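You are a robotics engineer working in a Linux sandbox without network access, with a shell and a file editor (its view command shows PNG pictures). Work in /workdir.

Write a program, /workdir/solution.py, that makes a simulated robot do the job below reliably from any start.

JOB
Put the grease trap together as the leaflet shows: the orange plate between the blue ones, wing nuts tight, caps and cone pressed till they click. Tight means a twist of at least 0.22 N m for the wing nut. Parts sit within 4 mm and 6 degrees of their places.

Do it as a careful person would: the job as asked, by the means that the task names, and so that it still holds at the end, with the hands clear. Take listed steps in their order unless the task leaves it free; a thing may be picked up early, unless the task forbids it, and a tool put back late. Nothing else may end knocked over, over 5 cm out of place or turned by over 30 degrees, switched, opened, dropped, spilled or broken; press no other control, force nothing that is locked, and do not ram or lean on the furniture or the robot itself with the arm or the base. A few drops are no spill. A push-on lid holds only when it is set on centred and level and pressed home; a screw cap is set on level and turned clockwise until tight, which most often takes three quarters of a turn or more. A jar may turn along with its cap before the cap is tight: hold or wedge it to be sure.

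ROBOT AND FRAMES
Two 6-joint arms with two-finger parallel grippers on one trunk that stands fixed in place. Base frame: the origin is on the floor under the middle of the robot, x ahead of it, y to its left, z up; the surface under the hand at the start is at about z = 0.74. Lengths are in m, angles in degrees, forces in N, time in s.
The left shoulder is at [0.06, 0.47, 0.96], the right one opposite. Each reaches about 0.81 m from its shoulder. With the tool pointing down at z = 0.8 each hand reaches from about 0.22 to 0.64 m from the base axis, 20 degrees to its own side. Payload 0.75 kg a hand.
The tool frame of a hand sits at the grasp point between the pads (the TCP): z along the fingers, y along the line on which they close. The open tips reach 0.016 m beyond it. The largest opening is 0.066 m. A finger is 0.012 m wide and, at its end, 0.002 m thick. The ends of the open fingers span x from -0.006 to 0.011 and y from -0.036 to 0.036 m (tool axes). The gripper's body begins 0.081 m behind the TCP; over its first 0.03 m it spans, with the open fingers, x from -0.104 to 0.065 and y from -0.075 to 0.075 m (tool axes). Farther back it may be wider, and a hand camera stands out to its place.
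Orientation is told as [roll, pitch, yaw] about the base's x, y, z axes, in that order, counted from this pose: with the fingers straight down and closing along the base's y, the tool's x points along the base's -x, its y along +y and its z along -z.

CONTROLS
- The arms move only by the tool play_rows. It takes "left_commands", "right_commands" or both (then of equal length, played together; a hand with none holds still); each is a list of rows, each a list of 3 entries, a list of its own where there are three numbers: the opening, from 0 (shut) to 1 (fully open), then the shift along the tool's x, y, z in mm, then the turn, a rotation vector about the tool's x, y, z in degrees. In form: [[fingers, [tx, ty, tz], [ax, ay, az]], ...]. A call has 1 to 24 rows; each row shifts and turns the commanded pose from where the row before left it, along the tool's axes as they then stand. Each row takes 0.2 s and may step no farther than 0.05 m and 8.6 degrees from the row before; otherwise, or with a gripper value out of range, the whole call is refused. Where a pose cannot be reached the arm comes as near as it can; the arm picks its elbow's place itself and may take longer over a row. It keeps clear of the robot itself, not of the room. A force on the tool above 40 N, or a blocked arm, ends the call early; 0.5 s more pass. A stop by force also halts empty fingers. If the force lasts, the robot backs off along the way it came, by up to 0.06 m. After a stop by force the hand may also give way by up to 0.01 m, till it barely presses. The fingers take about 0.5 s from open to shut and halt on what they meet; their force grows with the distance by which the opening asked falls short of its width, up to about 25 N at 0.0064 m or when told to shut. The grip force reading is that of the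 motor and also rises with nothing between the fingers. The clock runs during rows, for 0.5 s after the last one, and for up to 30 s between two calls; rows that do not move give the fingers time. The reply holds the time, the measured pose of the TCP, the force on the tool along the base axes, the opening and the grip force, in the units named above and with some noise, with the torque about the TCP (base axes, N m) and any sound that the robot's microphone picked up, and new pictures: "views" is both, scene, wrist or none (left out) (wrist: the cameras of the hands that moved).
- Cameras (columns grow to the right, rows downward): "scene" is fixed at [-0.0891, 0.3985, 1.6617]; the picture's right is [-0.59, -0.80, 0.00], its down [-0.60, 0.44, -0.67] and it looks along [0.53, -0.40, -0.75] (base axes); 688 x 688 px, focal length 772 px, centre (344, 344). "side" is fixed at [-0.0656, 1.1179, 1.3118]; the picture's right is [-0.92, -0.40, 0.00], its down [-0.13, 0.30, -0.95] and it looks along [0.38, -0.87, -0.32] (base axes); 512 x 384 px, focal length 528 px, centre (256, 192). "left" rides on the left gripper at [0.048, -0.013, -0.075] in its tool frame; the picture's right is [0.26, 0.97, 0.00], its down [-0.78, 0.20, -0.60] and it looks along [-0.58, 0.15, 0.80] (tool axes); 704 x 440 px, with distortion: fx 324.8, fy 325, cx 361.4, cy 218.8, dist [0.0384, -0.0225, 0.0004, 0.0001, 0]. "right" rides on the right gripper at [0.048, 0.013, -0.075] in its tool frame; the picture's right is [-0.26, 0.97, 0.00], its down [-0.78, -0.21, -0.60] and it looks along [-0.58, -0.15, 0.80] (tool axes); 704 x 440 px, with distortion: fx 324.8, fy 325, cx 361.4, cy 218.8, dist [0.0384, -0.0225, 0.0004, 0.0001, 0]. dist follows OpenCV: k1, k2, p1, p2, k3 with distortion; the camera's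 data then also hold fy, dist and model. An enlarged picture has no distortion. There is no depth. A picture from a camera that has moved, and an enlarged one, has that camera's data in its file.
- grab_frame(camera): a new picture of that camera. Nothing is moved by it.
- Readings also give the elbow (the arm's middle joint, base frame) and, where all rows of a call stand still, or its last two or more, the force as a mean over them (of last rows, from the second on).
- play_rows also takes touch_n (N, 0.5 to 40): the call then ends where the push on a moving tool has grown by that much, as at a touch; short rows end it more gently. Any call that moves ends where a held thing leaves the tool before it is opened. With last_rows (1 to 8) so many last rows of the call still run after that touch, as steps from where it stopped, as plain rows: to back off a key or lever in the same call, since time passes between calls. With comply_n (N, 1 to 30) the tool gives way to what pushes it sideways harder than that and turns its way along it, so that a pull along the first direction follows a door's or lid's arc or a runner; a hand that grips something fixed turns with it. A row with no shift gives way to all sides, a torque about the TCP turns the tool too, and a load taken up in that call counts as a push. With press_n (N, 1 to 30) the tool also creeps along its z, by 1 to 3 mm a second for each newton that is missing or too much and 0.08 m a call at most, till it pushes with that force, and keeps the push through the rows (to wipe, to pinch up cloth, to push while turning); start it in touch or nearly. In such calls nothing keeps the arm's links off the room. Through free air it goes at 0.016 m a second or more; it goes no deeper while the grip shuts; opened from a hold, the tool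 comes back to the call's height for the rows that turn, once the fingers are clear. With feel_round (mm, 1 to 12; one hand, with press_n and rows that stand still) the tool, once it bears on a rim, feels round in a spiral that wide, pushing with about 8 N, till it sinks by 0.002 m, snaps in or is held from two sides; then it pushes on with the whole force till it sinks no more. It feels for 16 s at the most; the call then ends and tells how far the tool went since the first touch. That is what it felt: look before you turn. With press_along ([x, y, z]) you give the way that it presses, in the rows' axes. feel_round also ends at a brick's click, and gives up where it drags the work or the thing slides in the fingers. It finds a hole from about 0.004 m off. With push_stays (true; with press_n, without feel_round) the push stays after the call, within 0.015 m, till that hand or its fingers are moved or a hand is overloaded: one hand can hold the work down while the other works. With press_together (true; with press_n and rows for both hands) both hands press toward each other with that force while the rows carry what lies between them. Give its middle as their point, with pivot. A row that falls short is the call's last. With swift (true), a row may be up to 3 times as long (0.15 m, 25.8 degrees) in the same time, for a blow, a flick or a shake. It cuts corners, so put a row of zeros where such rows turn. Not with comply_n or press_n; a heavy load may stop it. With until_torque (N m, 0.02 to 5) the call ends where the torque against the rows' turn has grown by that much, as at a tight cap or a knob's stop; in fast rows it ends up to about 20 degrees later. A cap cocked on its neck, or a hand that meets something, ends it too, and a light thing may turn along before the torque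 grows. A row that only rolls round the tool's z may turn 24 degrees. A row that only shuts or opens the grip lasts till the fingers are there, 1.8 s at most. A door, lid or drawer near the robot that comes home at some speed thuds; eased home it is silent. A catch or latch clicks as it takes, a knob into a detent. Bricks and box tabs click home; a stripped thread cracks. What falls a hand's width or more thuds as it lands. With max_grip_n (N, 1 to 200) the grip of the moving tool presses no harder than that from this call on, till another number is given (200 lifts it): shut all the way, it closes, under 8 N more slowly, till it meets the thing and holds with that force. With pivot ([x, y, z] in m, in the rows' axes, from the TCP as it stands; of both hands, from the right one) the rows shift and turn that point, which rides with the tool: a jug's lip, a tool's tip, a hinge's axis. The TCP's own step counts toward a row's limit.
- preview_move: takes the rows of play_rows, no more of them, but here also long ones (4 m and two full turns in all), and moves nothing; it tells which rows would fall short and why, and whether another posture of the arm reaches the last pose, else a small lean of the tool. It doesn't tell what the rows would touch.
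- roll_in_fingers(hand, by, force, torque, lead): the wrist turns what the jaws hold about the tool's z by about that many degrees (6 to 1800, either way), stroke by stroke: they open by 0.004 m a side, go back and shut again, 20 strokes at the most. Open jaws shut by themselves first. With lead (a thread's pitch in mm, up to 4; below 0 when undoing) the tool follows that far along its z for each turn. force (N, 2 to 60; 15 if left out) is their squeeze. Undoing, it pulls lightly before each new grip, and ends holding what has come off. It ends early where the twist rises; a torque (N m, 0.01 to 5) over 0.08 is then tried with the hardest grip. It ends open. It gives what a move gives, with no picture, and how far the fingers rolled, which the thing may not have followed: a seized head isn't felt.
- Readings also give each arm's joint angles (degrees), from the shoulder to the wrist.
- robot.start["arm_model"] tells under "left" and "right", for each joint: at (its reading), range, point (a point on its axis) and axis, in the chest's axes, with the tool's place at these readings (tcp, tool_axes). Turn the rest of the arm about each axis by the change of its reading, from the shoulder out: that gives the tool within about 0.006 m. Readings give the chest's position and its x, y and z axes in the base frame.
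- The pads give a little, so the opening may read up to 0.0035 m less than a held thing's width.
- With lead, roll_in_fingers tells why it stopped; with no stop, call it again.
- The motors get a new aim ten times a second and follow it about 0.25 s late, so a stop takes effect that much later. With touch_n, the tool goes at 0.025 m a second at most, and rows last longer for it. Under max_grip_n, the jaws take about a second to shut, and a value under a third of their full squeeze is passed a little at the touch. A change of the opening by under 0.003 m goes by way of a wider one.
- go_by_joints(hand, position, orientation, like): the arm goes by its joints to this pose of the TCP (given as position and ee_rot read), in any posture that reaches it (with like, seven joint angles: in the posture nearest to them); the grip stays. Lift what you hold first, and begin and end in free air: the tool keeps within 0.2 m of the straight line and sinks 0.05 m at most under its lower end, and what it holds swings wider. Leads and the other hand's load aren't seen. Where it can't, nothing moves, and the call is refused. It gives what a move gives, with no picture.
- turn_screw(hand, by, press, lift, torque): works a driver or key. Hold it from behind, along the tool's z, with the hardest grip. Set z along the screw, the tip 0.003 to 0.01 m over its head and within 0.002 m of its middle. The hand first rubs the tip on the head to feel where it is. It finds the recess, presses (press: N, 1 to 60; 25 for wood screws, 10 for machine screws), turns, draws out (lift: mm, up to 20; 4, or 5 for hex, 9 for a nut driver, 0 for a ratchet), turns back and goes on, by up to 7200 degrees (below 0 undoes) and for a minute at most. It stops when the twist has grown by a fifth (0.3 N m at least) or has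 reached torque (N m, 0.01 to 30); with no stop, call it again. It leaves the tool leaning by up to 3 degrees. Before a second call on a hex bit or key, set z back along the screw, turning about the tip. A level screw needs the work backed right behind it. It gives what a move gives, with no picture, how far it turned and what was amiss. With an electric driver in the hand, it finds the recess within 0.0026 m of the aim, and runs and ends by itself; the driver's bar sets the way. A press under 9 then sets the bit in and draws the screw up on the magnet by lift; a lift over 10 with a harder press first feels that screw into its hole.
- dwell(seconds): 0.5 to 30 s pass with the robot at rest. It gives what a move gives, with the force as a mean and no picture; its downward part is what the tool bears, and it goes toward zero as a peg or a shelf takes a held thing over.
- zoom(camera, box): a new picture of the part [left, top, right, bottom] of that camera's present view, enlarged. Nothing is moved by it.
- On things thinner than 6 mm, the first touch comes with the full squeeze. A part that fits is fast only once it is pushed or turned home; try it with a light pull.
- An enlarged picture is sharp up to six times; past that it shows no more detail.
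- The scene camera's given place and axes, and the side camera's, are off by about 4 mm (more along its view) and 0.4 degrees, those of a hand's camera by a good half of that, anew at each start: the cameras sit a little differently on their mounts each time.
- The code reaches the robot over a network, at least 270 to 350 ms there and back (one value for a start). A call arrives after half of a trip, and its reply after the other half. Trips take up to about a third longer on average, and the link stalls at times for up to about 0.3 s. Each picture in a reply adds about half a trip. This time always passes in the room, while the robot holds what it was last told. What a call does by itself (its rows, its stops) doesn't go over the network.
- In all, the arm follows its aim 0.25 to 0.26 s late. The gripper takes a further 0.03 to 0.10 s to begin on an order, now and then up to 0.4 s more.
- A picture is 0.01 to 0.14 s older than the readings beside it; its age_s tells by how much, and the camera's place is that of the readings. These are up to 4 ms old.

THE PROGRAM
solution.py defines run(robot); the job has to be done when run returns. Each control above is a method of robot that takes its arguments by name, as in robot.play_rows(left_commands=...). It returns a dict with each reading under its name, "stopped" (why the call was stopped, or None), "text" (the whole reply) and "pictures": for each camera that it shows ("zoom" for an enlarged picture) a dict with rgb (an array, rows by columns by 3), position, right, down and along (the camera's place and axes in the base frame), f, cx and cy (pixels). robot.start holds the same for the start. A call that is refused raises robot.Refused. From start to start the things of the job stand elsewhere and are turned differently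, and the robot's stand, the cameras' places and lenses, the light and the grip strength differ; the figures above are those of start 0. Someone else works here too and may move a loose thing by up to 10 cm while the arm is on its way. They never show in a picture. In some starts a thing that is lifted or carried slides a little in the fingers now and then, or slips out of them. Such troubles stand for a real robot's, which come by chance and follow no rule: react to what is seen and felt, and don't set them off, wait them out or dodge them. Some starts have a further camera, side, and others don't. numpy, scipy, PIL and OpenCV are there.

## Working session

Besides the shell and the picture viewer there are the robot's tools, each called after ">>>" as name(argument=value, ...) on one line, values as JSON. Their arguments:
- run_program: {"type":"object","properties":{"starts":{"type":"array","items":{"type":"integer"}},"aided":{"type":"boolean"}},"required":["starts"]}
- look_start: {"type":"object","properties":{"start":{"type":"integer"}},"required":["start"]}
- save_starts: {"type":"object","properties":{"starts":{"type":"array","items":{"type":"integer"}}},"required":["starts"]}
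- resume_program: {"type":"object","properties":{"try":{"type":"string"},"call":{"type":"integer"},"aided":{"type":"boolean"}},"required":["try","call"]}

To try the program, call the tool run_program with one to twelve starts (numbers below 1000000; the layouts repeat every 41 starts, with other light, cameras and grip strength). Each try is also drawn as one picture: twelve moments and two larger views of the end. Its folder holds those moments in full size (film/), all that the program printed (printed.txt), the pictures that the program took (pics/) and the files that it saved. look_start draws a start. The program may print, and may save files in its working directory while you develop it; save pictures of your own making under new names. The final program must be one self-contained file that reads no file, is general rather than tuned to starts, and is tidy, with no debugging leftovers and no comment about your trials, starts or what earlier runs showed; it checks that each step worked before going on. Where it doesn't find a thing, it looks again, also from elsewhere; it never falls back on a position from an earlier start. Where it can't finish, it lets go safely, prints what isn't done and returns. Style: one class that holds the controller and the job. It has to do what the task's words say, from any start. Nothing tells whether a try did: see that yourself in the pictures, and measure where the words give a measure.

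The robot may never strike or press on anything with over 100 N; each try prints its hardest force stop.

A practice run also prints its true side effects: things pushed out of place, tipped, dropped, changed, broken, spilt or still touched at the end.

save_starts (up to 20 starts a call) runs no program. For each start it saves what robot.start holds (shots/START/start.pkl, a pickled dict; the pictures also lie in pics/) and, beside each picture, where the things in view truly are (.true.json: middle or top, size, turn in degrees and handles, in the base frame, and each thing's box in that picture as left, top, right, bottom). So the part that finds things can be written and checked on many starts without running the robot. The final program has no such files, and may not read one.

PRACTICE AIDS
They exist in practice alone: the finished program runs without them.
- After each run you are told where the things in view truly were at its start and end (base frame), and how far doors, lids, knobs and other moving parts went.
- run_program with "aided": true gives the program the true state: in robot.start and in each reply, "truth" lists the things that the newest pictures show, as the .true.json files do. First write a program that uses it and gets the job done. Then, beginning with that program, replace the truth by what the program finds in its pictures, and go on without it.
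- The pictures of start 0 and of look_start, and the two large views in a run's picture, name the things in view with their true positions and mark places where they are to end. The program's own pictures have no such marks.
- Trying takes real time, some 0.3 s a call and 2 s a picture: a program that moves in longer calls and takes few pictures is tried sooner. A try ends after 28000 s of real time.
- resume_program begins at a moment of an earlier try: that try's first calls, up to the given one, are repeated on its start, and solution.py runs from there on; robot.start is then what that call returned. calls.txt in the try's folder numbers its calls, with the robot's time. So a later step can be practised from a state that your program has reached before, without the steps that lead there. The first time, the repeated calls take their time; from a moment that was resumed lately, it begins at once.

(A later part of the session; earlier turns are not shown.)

View /workdir/tmp/m.png

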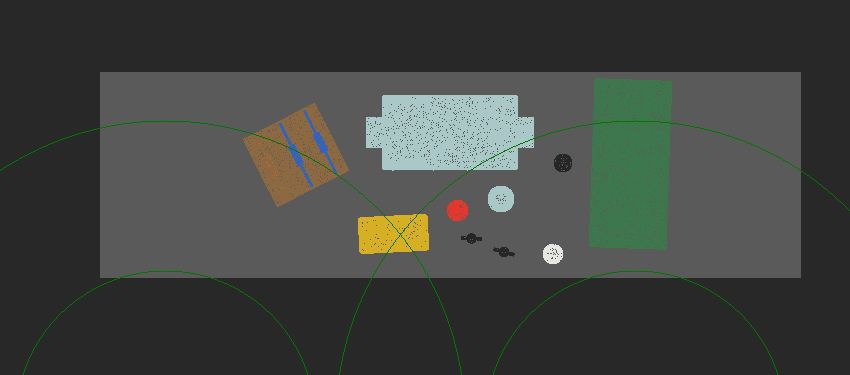

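```bash
cd /workdir && cat solution.py && cat dev/exp1.py && wc -l src/*.py
```

```text
import sys; sys.path.insert(0,'/workdir/dev')
from exp1 import run
import sys; sys.path.insert(0,'/workdir/dev')
from devjob import *
import traceback
class X(Dev):
    def true(s,name,camera=None,near=None):
        if camera: s.call('grab_frame',camera=camera)
        c=[x for x in s.truth if NAMES.get(x['name'])==name.split()[0]]
        at=s.pose(name)[:3,3] if near is None else near
        return min(c,key=lambda x:np.linalg.norm(x['centre']-at)) if c else None
    def tell(s,tag,name,h):
        x=s.true(name,h); y=s.true(V.SEATS[name].host)
        rel=None
        if x and y:
            seat=V.SEATS[name].places[0][0,3]; a=np.radians(y['yaw']); rel=(np.array(x['centre'])-y['centre']-seat*np.array([np.cos(a),np.sin(a),0]))*1000
        s.say('TRUE',tag,name,x and (x['centre'],x['tilt'],x['foot_top_z']),'rel',rel,'host',y and (y['centre'],y['yaw'],y['tilt']),'clicks',s.clicks,s.pops)
    pops=0
    def call(s,c,**a):
        r=super().call(c,**a); s.pops+='pop' in str(r.get('heard')); return r
    def push(s,h,goal,step,most):
        c=s.clicks
        for d in np.arange(step,most+1e-6,step):
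            s.drive({h:[V.lifted(goal,-d)]},free=False,rest=2)
            if s.clicks>c: s.say('SNAP at depth',round(d*1000,1)); return True
        s.say('NO SNAP'); return False
    def pull_off(s,h,n):
        p=s.pops; g=s.tool(h)
        for d in np.arange(.002,.0201,.002):
            s.drive({h:[V.lifted(g,d)]},free=False,rest=2)
            if s.pops>p: s.say('POP at',round(d*1000,1)); return True
        s.tell('pulled',n,h); s.say('NO POP')
        s.drive({h:[g]},free=False); return False
    def set_on(s,plan):
        h,n=plan.hand,plan.name
        s.travel(h,s.over_seat(plan,V.kind_of(n).entry)); s.look(h,V.SEATS[n].host,n,marks=())
        for k in range(3):
            s.close_in(plan); r=s.lower(h,s.over_seat(plan,.001),.003); s.say('lowered to',round(r*1000,1))
            if r<.004: return
            s.glide(h,s.over_seat(plan,V.kind_of(n).gate+.008),.008,free=False)
    def snaps(s,n):
        plan=V.plan_fitting(s.layout(),n); h=plan.hand
        s.take(plan); s.set_on(plan); s.tell('set on',n,h)
        s.drive({h:[s.tool(h)]},free=False); s.hand_over(n,None); s.set_opening(plan.family.span+.008,h); s.tell('released',n,h)
        s.checkpoint('released '+n)
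        grip=s.tool(h)
        def regrip():
            s.drive({h:[grip]},rest=2); s.set_opening(0,h)
        for tag,side in (('radial',(1,0)),('tangential',(0,1)),('none',(0,0))):
            regrip(); s.tell('regripped',n,h)
            az=np.degrees(np.arctan2(*(grip[:3,3]-V.SHOULDER[h])[1::-1])); off=V.rz(az)@np.r_[side[0]*.003,side[1]*.012,0]
            s.say('PUSH',tag); ok=s.push(h,V.shifted(s.tool(h),off),.0015,.012); s.tell('pushed',n,h)
            s.drive({h:[s.tool(h)]},free=False)
            if ok and not s.pull_off(h,n): break
            s.lower(h,grip,.002); s.drive({h:[s.tool(h)]},free=False); s.set_opening(plan.family.span+.008,h); s.tell('released',n,h)
        s.drive({h:[s.tool(h)]},free=False); s.set_opening(plan.family.span+.008,h)
        s.put_in_seat(n); s.plan=None; s.withdraw(h,s.top_of(n)); s.look(h,n); s.tell('withdrawn',n,h)
        if n!='cone':
            s.arms[h].grip=0; R=grip[:3,:3]; tips=V.TIPS*[1,0,1]; low=tips[np.argmin((tips@R.T)[:,2])] if V.lean_of(grip)<175 else tips.mean(0)
            top=V.apply(s.pose(n),[0,0,V.shape_of(n).high[2]]); goal=V.frame(top-R@low,R)
            s.set_opening(0,h); s.settle(h,V.lifted(goal,.005),.001,low); r=s.lower(h,goal,.003); s.say('POKE from',round(r*1000,1))
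            s.push(h,s.tool(h),.0015,.012); s.glide(h,V.lifted(goal,.02)); s.set_opening(.066,h); s.glide(h,V.lifted(goal,.035)); s.look(h,n); s.tell('poked',n,h)
    # ---- drops
    def drops(s,n,trials):
        home=s.pose(n)
        for height,speed in trials:
            L=s.layout(); h=min(V.HANDS,key=lambda h:V.distance(L[n],V.frame(V.SHOULDER[h])))
            wish=lambda p:(np.abs(np.linalg.norm(p-V.SHOULDER[h][:2],axis=1)-.44)/.1)**2+8*np.maximum(1-V.inset(s.bench,p)/.16,0)**2
            plan=None
            for goals in V.islice(V.free_spots(L,n,s.bench,[],wish),5):
                plan=V.plan_transfer(L,n,h,goals)
                if plan: break
            if not plan: s.say('no plan',n); return
            s.take(plan); s.plan=None
            over=V.lifted(plan.goal@V.inv(s.bodies[n].place),height)
            step=np.array([0,speed*.2,0])*V.SIDE[h]
            s.travel(h,V.shifted(over,-2*step))
            a=s.arms[h]; rows=s.rows_through(h,[V.shifted(a.aim,step*k) for k in (1,2,3,4)])
            for r in rows[2:]: r[0]=1.0
            a.grip=1.0; s.call('play_rows',**{h+'_commands':rows+[[1.0,[0,0,0],[0,0,0]]]*5})
            s.add(n,V.lifted(plan.goal,height),V.FIND_ERROR)
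            s.glide(h,V.drawn_in(h,V.lifted(s.tool(h),.04),V.REACH),rest=5)
            x=s.true(n,h) or s.true(n,'scene')
            s.say('DROP',n,'height',height,'speed',speed,'->',x and (np.round((np.array(x['centre'])-plan.goal[:3,3])*1000),x['tilt'],x['foot_top_z'],x['yaw']))
            if x and x['tilt']<5 and x['foot_top_z'][0]<.745:
                s.stand(n,V.frame(x['centre'],V.rz(x['yaw'])),V.SET_ERROR); continue
            s.checkpoint('fallen '+n); s.mislay(n)
            if not s.right(n): return
        plan=V.plan_transfer(s.layout(),n,h,[home]) 
        if plan: s.take(plan); s.set_down(plan)
    def right(s,n):
        for k in range(7):
            try:
                if n in s.lost: s.find_lost()
                x=s.true(n); s.say('FOUND',n,V.apply(s.pose(n),V.shape_of(n).middle).round(3),round(V.lean_of(s.pose(n))),x and (x['centre'],x['tilt']))
                if V.lean_of(s.pose(n))<5: s.fallen.pop(n,None); return True
                L=s.layout(); later=V.without(L,n)|{'tank':V.frame([.385,.02,.74],V.rz(-90))}
                plan=V.plan_staging(L,n,s.bench,{m:p for m,p in later.items() if m in('tank','rack','lid')},[])
                if plan is None: s.say('NO RIGHTING PLAN'); return False
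                s.take(plan); s.set_down(plan); s.tell('set down',n,plan.hand)
            except V.Setback as e: s.say('SETBACK',e); s.recover()
        return False
def run(robot):
    s=X(robot)
    try:
        for h in V.HANDS: s.picture(h)
        s.survey_by_truth()
        if s.pose('tank')[0,3]<.6:
            jobs=[(s.snaps,n) for n in ('vent','cone')]
        else:
            T=[(.035,.1),(.06,.2),(.11,.2)]
            jobs=[(s.drops,n,T) for n in ('cone','cap','nut out','basket','pipe')]
        for f,*a in jobs:
            try: f(*a)
            except V.Setback as e: s.say('SETBACK out',e); s.recover()
            except Exception: s.say(traceback.format_exc()); break
    finally: s.flush()
    19 src/0_head.py
   107 src/a_geometry.py
   104 src/b_arm.py
    86 src/c_mesh.py
    70 src/d_parts.py
   210 src/e_vision.py
   185 src/e_where.py
   443 src/f_plan.py
   267 src/g_core.py
   103 src/h_look.py
   163 src/i_find.py
   159 src/j_handle.py
   202 src/k_fit.py
   124 src/l_job.py
     2 src/z_run.py
  2244 total
```

>>> run_program(starts=[19,20], aided=true)

```text
start 19: the program ran to its end; ended at 1238 s after 555 calls; force stops 0; side effects: none; picture: runs/033_start19/film.png
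truly, at the start (base frame, m): baffle plate middle [0.59, 0.208, 0.801], turned -63.0 degrees; weir plate middle [0.566, 0.258, 0.801], turned -63.0 degrees; baffle plate middle [0.615, 0.159, 0.801], turned -63.0 degrees; scrap basket middle [0.432, 0.013, 0.774], turned -177.0 degrees; standpipe middle [0.392, -0.306, 0.782], turned -1.0 degrees; trap lid middle [0.572, -0.461, 0.756], turned 178.0 degrees; pipe cap middle [0.479, -0.115, 0.748], turned 85.0 degrees; wing nut middle [0.423, -0.143, 0.752], turned -93.0 degrees; wing nut middle [0.396, -0.208, 0.752], turned -106.0 degrees; inlet cone middle [0.502, -0.202, 0.768], turned 102.0 degrees; vent cap middle [0.574, -0.326, 0.749], turned 91.0 degrees; grease trap tank middle [0.635, -0.1, 0.808], turned -90.0 degrees
truly, at the end (base frame, m): baffle plate middle [0.59, 0.208, 0.801], turned -63.0 degrees; weir plate middle [0.566, 0.258, 0.801], turned -63.0 degrees; baffle plate middle [0.615, 0.159, 0.801], turned -63.0 degrees; scrap basket middle [0.433, 0.01, 0.774], turned -177.0 degrees; standpipe middle [0.392, -0.305, 0.782], turned -43.0 degrees; trap lid middle [0.572, -0.461, 0.756], turned 178.0 degrees; pipe cap middle [0.479, -0.117, 0.748], turned 85.0 degrees; wing nut middle [0.423, -0.143, 0.752], turned -93.0 degrees; wing nut middle [0.397, -0.208, 0.752], turned -106.0 degrees; inlet cone middle [0.503, -0.201, 0.768], turned -171.0 degrees; vent cap middle [0.574, -0.326, 0.749], turned 91.0 degrees; grease trap tank middle [0.635, -0.1, 0.808], turned -90.0 degrees

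start 20: the program ran to its end; ended at 256 s after 174 calls; force stops 0; side effects: none; picture: runs/033_start20/film.png
truly, at the start (base frame, m): baffle plate middle [0.587, 0.371, 0.801], turned -109.0 degrees; weir plate middle [0.605, 0.423, 0.801], turned -109.0 degrees; baffle plate middle [0.569, 0.319, 0.801], turned -109.0 degrees; scrap basket middle [0.374, 0.165, 0.774], turned -172.0 degrees; standpipe middle [0.467, 0.141, 0.782], turned 72.0 degrees; trap lid middle [0.489, -0.31, 0.756], turned -8.0 degrees; pipe cap middle [0.449, -0.016, 0.748], turned -98.0 degrees; wing nut middle [0.469, 0.059, 0.752], turned -93.0 degrees; wing nut middle [0.37, 0.004, 0.752], turned 39.0 degrees; inlet cone middle [0.452, -0.1, 0.768], turned 88.0 degrees; vent cap middle [0.38, -0.139, 0.749], turned 32.0 degrees; grease trap tank middle [0.585, 0.0, 0.808], turned -90.0 degrees
truly, at the end (base frame, m): baffle plate middle [0.587, 0.371, 0.801], turned -109.0 degrees; weir plate middle [0.605, 0.423, 0.801], turned -109.0 degrees; baffle plate middle [0.569, 0.319, 0.801], turned -109.0 degrees; scrap basket middle [0.374, 0.165, 0.774], turned -172.0 degrees; standpipe middle [0.467, 0.141, 0.782], turned 72.0 degrees; trap lid middle [0.498, -0.304, 0.756], turned -8.0 degrees; pipe cap middle [0.449, -0.016, 0.748], turned -98.0 degrees; wing nut middle [0.469, 0.059, 0.752], turned -93.0 degrees; wing nut middle [0.37, 0.004, 0.752], turned 39.0 degrees; inlet cone middle [0.405, -0.292, 0.773], turned 97.0 degrees; vent cap middle [0.595, -0.318, 0.754], turned -3.0 degrees; grease trap tank middle [0.585, 0.0, 0.808], turned -90.0 degrees; grease trap leaflet middle [0.83, -0.391, 0.873], turned -77.0 degrees; slotted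 drying block middle [0.587, 0.371, 0.767], turned -109.0 degrees
```

```bash
cd /workdir && cat src/0_head.py src/a_geometry.py src/b_arm.py src/d_parts.py
```

```text
"""Puts the grease trap together with two soft arms and their cameras."""
import math
from functools import lru_cache
from itertools import islice, product
from types import SimpleNamespace as Record

import cv2
import numpy as np
from scipy.linalg import block_diag
from scipy.spatial import ConvexHull, cKDTree
from scipy.spatial.transform import Rotation

BENCH = 0.74
NOTHING, STEEL, GREY, WHITE, BLACK, YELLOW, BLUE, ORANGE, GREEN, RED, WOOD, PAPER = range(12)
PAINTS = np.array([(125, 125, 127), (125, 125, 123), (120, 120, 125), (230, 230, 226), (38, 38, 38),
                   (215, 175, 35), (50, 100, 190), (215, 100, 35), (60, 120, 75), (230, 55, 45), (140, 105, 65),
                   (215, 208, 195)], np.float32)


# ---------------------------------------------------------------- rigid motions

def rx(deg):
    c, s = math.cos(math.radians(deg)), math.sin(math.radians(deg))
    return np.array([[1, 0, 0], [0, c, -s], [0, s, c]])


def ry(deg):
    c, s = math.cos(math.radians(deg)), math.sin(math.radians(deg))
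    return np.array([[c, 0, s], [0, 1, 0], [-s, 0, c]])


def rz(deg):
    c, s = math.cos(math.radians(deg)), math.sin(math.radians(deg))
    return np.array([[c, -s, 0], [s, c, 0], [0, 0, 1]])


def frame(at=(0, 0, 0), axes=None):
    T = np.eye(4)
    T[:3, 3] = at
    if axes is not None:
        T[:3, :3] = axes
    return T


def inv(T):
    return frame(-T[:3, :3].T @ T[:3, 3], T[:3, :3].T)


def apply(T, points):
    return np.asarray(points, float) @ T[:3, :3].T + T[:3, 3]


def shifted(T, by):
    return frame(T[:3, 3] + by, T[:3, :3])


def lifted(T, by):
    return shifted(T, [0, 0, by])


def distance(A, B):
    return float(np.linalg.norm(A[:3, 3] - B[:3, 3]))


def rotation(vector):
    return cv2.Rodrigues(np.asarray(vector, float))[0]


def turn_of(R):
    return Rotation.from_matrix(R).as_rotvec()


def twist(step, pivot):
    """The motion that shifts by step[:3] and turns by step[3:] (radians) about the pivot."""
    R = rotation(step[3:])
    return frame(pivot - R @ pivot + step[:3], R)


def difference(A, B):
    """The shift and turn (radians), in base axes, that bring B onto A."""
    return np.r_[A[:3, 3] - B[:3, 3], turn_of(A[:3, :3] @ B[:3, :3].T)]


def blend(A, B, share):
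    return twist(difference(B, A) * share, A[:3, 3]) @ A


def eased(count):
    """Shares up to 1 that start and end gently."""
    return 0.5 - 0.5 * np.cos(np.pi * np.arange(1, count + 1) / count)


def rolled(pose, angle, step):
    """Poses that turn about their own z axis by the angle, in steps of that size at most."""
    count = int(abs(angle) / step) + 1
    return [pose @ frame(axes=rz(angle * k / count)) for k in range(1, count + 1)]


def level_pose(seen, local):
    """The pose on the bench that brings two local points nearest to where they are seen."""
    seen, local = np.array(seen), np.array(local)
    turn = rz(np.degrees(math.atan2(*(seen[1] - seen[0])[1::-1]) - math.atan2(*(local[1] - local[0])[1::-1])))
    return frame([*(seen.mean(0) - turn @ local.mean(0))[:2], BENCH], turn)


def heading(T):
    return math.degrees(math.atan2(T[1, 0], T[0, 0]))


def lean_of(T):
    return math.degrees(math.acos(np.clip(T[2, 2], -1, 1)))


def wrap(deg, period=360.0):
    return (deg + period / 2) % period - period / 2


def spread(shift, turn):
    """Standard deviations of a pose (m, degrees; one number or one per axis) as a 6 x 6 root."""
    return np.diag(np.r_[np.broadcast_to(shift, 3), np.radians(np.broadcast_to(turn, 3))])


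def carried(pose, pivot):
    """Turns a small shift and turn in a pose's own frame into one in base axes about the pivot."""
    R = pose[:3, :3]
    return np.block([[R, np.cross(np.eye(3), pose[:3, 3] - pivot) @ R], [np.zeros((3, 3)), R]])
# ---------------------------------------------------------------- the arms

HANDS = ("left", "right")
SIDE = {"left": 1, "right": -1}
OTHER = {"left": "right", "right": "left"}
SHOULDER = {"left": np.array([0.06, 0.47, 0.96]), "right": np.array([0.06, -0.47, 0.96])}
UPPER_ARM, FOREARM, HAND_LENGTH, REACH, WIDEST = np.array([0.06, 0, 0.3]), 0.3, 0.1997, 0.597, 0.066
LIMITS = np.array([(-170, 170), (-100, 68), (4, 172), (-170, 170), (12, 123), (-171, 171)])
STIFFNESS = np.array([43, 265, 227, 10.4, 37, 10.4])
SLUGGISH = np.array([0, 0, 0, 2.5, 0, 0])
DOWN = np.diag([-1.0, 1, -1])
FLANGE = ry(90)
LOCAL_ERROR = spread(0.0009, 0.28)


def chain(hand, q):
    """The tool's pose at these joint angles (degrees), and a point on and the direction of each axis."""
    waist = rz(q[0])
    upper = waist @ ry(q[1])
    fore = upper @ ry(q[2] - 90)
    wrung = fore @ rx(q[3])
    bent = wrung @ ry(q[4])
    shoulder = SHOULDER[hand]
    elbow = shoulder + upper @ UPPER_ARM
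    wrist = elbow + fore[:, 0] * FOREARM
    return Record(tool=frame(wrist + bent[:, 0] * HAND_LENGTH, bent @ rx(q[5]) @ FLANGE), links=(upper, fore, wrung),
                  points=np.array([shoulder, shoulder, elbow, elbow, wrist, wrist]),
                  axes=np.array([waist[:, 2], upper[:, 1], fore[:, 1], fore[:, 0], bent[:, 1], bent[:, 0]]))


def wrist_of(hand, tool):
    return tool[:3, 3] - tool[:3, 2] * HAND_LENGTH - SHOULDER[hand]


def joints_for(hand, tool):
    """Joint angles with the elbow up; the arm is stretched toward a pose that lies too far."""
    wrist, upper = wrist_of(hand, tool), np.linalg.norm(UPPER_ARM)
    bend = math.acos(np.clip((wrist @ wrist - upper ** 2 - FOREARM ** 2) / (2 * upper * FOREARM), -1, 1))
    crook = math.atan2(UPPER_ARM[0], UPPER_ARM[2])
    lift = (math.atan2(math.hypot(wrist[0], wrist[1]), wrist[2]) - crook
            - math.atan2(FOREARM * math.sin(bend), upper + FOREARM * math.cos(bend)))
    waist, lift, bend = np.degrees([math.atan2(wrist[1], wrist[0]), lift, bend + crook])
    M = (rz(waist) @ ry(lift + bend - 90)).T @ tool[:3, :3] @ FLANGE.T
    return np.r_[waist, lift, bend, np.degrees([math.atan2(M[1, 0], -M[2, 0]), math.acos(np.clip(M[0, 0], -1, 1)),
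                                                math.atan2(M[0, 1], M[0, 2])])]


def travel_left(q):
    """How far (degrees) the joint that is nearest to its limit may still go."""
    return np.min(np.minimum(q - LIMITS[:, 0], LIMITS[:, 1] - q))


def jacobian(arm):
    return np.c_[np.cross(arm.axes, arm.tool[:3, 3] - arm.points), arm.axes].T


def weight_torques(arm):
    """Rough torques (N m) that the arm's own weight puts on its joints."""
    masses = ((8, (arm.points[1] + arm.points[2]) / 2, 2), (7, (arm.points[2] + arm.points[4]) / 2, 3),
              (9, apply(arm.tool, [-0.015, 0, -0.1]), 6))
    return sum(np.sum(arm.axes * np.cross(at - arm.points, [0, 0, -weight]), 1) * (np.arange(6) < carried)
               for weight, at, carried in masses)


def attitude(azimuth, tilt=0.0):
    """Tool axes with the fingers closing level, across `azimuth`, and their tips swung out along it."""
    return rz(azimuth) @ ry(-tilt) @ DOWN


def drawn_in(hand, tool, reach=0.603):
    """The pose, drawn level toward the shoulder if it lies too far."""
    wrist = wrist_of(hand, tool)
    far, most = math.hypot(wrist[0], wrist[1]), math.sqrt(max(reach ** 2 - wrist[2] ** 2, 0.01))
    return shifted(tool, wrist * [1, 1, 0] * min(most / far - 1, 0))


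def corners(x, y, z):
    return np.array([(a, b, c) for a in x for b in y for c in z]) / 1000


BLADE = np.vstack([corners((-27.5, 24.4), (7, 33), [-59]), corners((-1.3, 8.7), (0, 0.8), [16.5])])


def finger_pieces(opening):
    """Both fingers as convex pieces in the tool's frame: the blades first, then their roots."""
    knuckle = np.vstack([corners([17.6 + 10 * math.cos(a)], (7, 27), [-48.8 + 10 * math.sin(a)])
                         for a in np.radians(np.arange(-30, 151, 30))])
    return [(piece + [0, opening / 2, 0]) * [1, k, 1]
            for piece in (BLADE, knuckle, corners((-28, 21.5), (7, 27), (-74, -48))) for k in (1, -1)]


def body_pieces(hand):
    """The gripper's rail, its two camera housings and its motor, in the tool's frame."""
    return [corners((-33, 33), (-75, 75), (-112, -78)), corners((-108, -30), (-26, 26), (-145, -85)),
            corners((28, 68), np.array([-35, 9]) * SIDE[hand], (-108, -66)), corners((-32, 32), (-34, 34), (-220, -110))]


def link_pieces(arm):
    """The upper arm and forearm as boxes in the base frame."""
    upper, fore, wrung = arm.links
    return [apply(frame(arm.points[1], upper), corners((-30, 30), (-55, 55), (-90, 330))),
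            apply(frame(arm.points[2], upper), corners((-90, 30), (-55, 55), (-32, 32))),
            apply(frame(arm.points[2], fore), corners((-25, 200), (-52, 52), (-30, 30))),
            apply(frame(arm.points[4], wrung), corners((-120, 20), (-36, 36), (-28, 28)))]
# ---------------------------------------------------------------- the parts (mm, origin under the middle)

SLOTS = {"baffle in": -45, "weir": 5, "baffle out": 55}
RIM, FLOOR, LEDGE, STUD, SOCKET, INLET, LID = 118.2, 9, 43.5, 152, 98, -92.9, 4.8
BEAD = (0, 36, 72, 108, 144, 180)


def tank_mesh():
    spout = [(15 * math.cos(a), 30.7 + 15 * math.sin(a)) for a in np.radians(np.arange(0, 360, 18))]
    solids = [tub([(133.6, 74.3, 3.5, 0), (134.2, 74.9, 4, 0.6), *rounded(134.2, 74.9, 4, RIM - 1.1, 1.3, BEAD),
                   (131.6, 72.3, 1.4, FLOOR)], STEEL),
              lathe([(21, FLOOR), (21, 30.3), (16.5, 30.3), (16.5, FLOOR + 0.3)], WHITE, SOCKET),
              slab((-114.8, 114.8), (-75, -74), (56.3, 92.4), PAPER), prism(spout, 0, 134, 163, WHITE)]
    for k in (-1, 1):
        solids += [slab((134 * k, 167.8 * k), (-29.8, 29.8), (115.5, RIM), STEEL),
                   lathe([(3.6, RIM), (3.6, 136), (2.6, 137)], STEEL, STUD * k, 12),
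                   slab((-131.6, -53.5), (58.2 * k, 72.3 * k), (40, LEDGE), STEEL)]
        solids += [prism([(FLOOR, x + 2.4 * m), (107.4, x + 2.4 * m), (114.2, x + 6 * m), (114.2, x + 8.5 * m),
                          (FLOOR, x + 8.5 * m)], 1, 65.1 * k, 72.3 * k, STEEL) for x in SLOTS.values() for m in (-1, 1)]
    return mesh(*solids)


def lid_mesh():
    return mesh(slab((-168, 168), (-76.8, 76.8), (0, LID), GREEN),
                tub([(35, 8, 2.5, LID), *rounded(35, 8, 2.5, 30, 2.5, (0, 30, 60, 90))], GREEN),
                lathe([(13.2, LID), (13.2, 16.2), (8.5, 16.2), (8.5, LID + 0.1)], GREEN, SOCKET),
                lathe([(21, LID), (21, 20.8), (18, 20.8), (16.5, 19.3), (16.5, LID + 0.1)], GREEN, INLET))


def basket_mesh():
    return mesh(tub([*rounded(35.9, 69, 5.5, 2.5, 2.5, (-90, -60, -30, 0)), *rounded(35.9, 69, 5.5, 57, 1.9, BEAD),
                     (32.1, 65.2, 1.7, 5)], YELLOW), block(33.6, 6.2, (49.3, 67.6), 2, YELLOW))


def plate_mesh(paint, *panes):
    return mesh(block(6, 21, (85, 105.6), 2, paint), *[slab((-1.5, 1.5), y, z, paint) for y, z in panes])


def nut_mesh():
    wing = [(1, 8.8), (12.7, 20.8), (21.8, 20.5), (23.6, 15.1), (14.4, 7.4)]
    return mesh(lathe([(9.5, 0), (9.5, 14.9), (4.2, 14.9), (4.2, 1)], BLACK, sides=24),
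                *[prism([(z, x * k) for z, x in wing], 1, -2.7, 2.7, BLACK) for k in (-1, 1)])


def open_fingers_mesh():
    rings = BLADE.reshape(2, 4, 3)[:, [0, 2, 3, 1]] * 1000 + [0, WIDEST * 500, 0]
    return mesh(loft(rings, BLACK), loft(rings[:, ::-1] * [1, -1, 1], BLACK))


OPEN_FINGERS = open_fingers_mesh()
SHAPES = {
    "tank": tank_mesh(), "lid": lid_mesh(), "basket": basket_mesh(), "nut": nut_mesh(),
    "baffle": plate_mesh(BLUE, ((-70.7, 70.7), (25, 105)), ((-70.7, -56.6), (0, 25)), ((56.6, 70.7), (0, 25))),
    "weir": plate_mesh(ORANGE, ((-70.7, 70.7), (0, 70)), ((-70.7, -56.6), (70, 105)), ((56.6, 70.7), (70, 105)),
                       ((-20, 20), (70, 86))),
    "pipe": mesh(lathe([(14.6, 0), (15.5, 1.4), (15.5, 68.2), (19.6, 68.2), (19.6, 73), (15.5, 73), (15.5, 85.2),
                        (12.5, 85.2), (12.5, 1)], WHITE)),
    "cap": mesh(lathe([(16.2, 12.2), (16.2, 0), (20.4, 0), (20.4, 14.6), (20.13, 15.6), (19.4, 16.33), (18.4, 16.6)], RED)),
    "vent": mesh(lathe([(14, 11.5), (14, 0), (17.7, 0), (17.7, 16.2), (16.6, 17.7)], BLACK)),
    "cone": mesh(lathe([(14.9, 0), (15.9, 1.5), (15.9, 22), (26, 38), (26, 56), (22.4, 56), (22.4, 39), (12, 22),
                        (12, 1)], GREY)),
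    "rack": mesh(slab((-80, 80), (-75, 75), (0, 7.5), WOOD),
                 *[prism([(7.5, x + 2 * m), (47, x + 2 * m), (54.7, x + 5.7 * m), (54.7, x + 8.1 * m), (7.5, x + 8.1 * m)],
                         1, 52 * k, 74 * k, WOOD) for x in (-55, 0, 55) for m in (-1, 1) for k in (-1, 1)]),
}
RACK_SLOTS = [frame([x, 0, 0.008]) for x in (0.055, 0, -0.055)]


def joined(*bodies):
    return mesh(*[(apply(pose, shape.points), shape.faces, shape.paints) for shape, pose in bodies])
```

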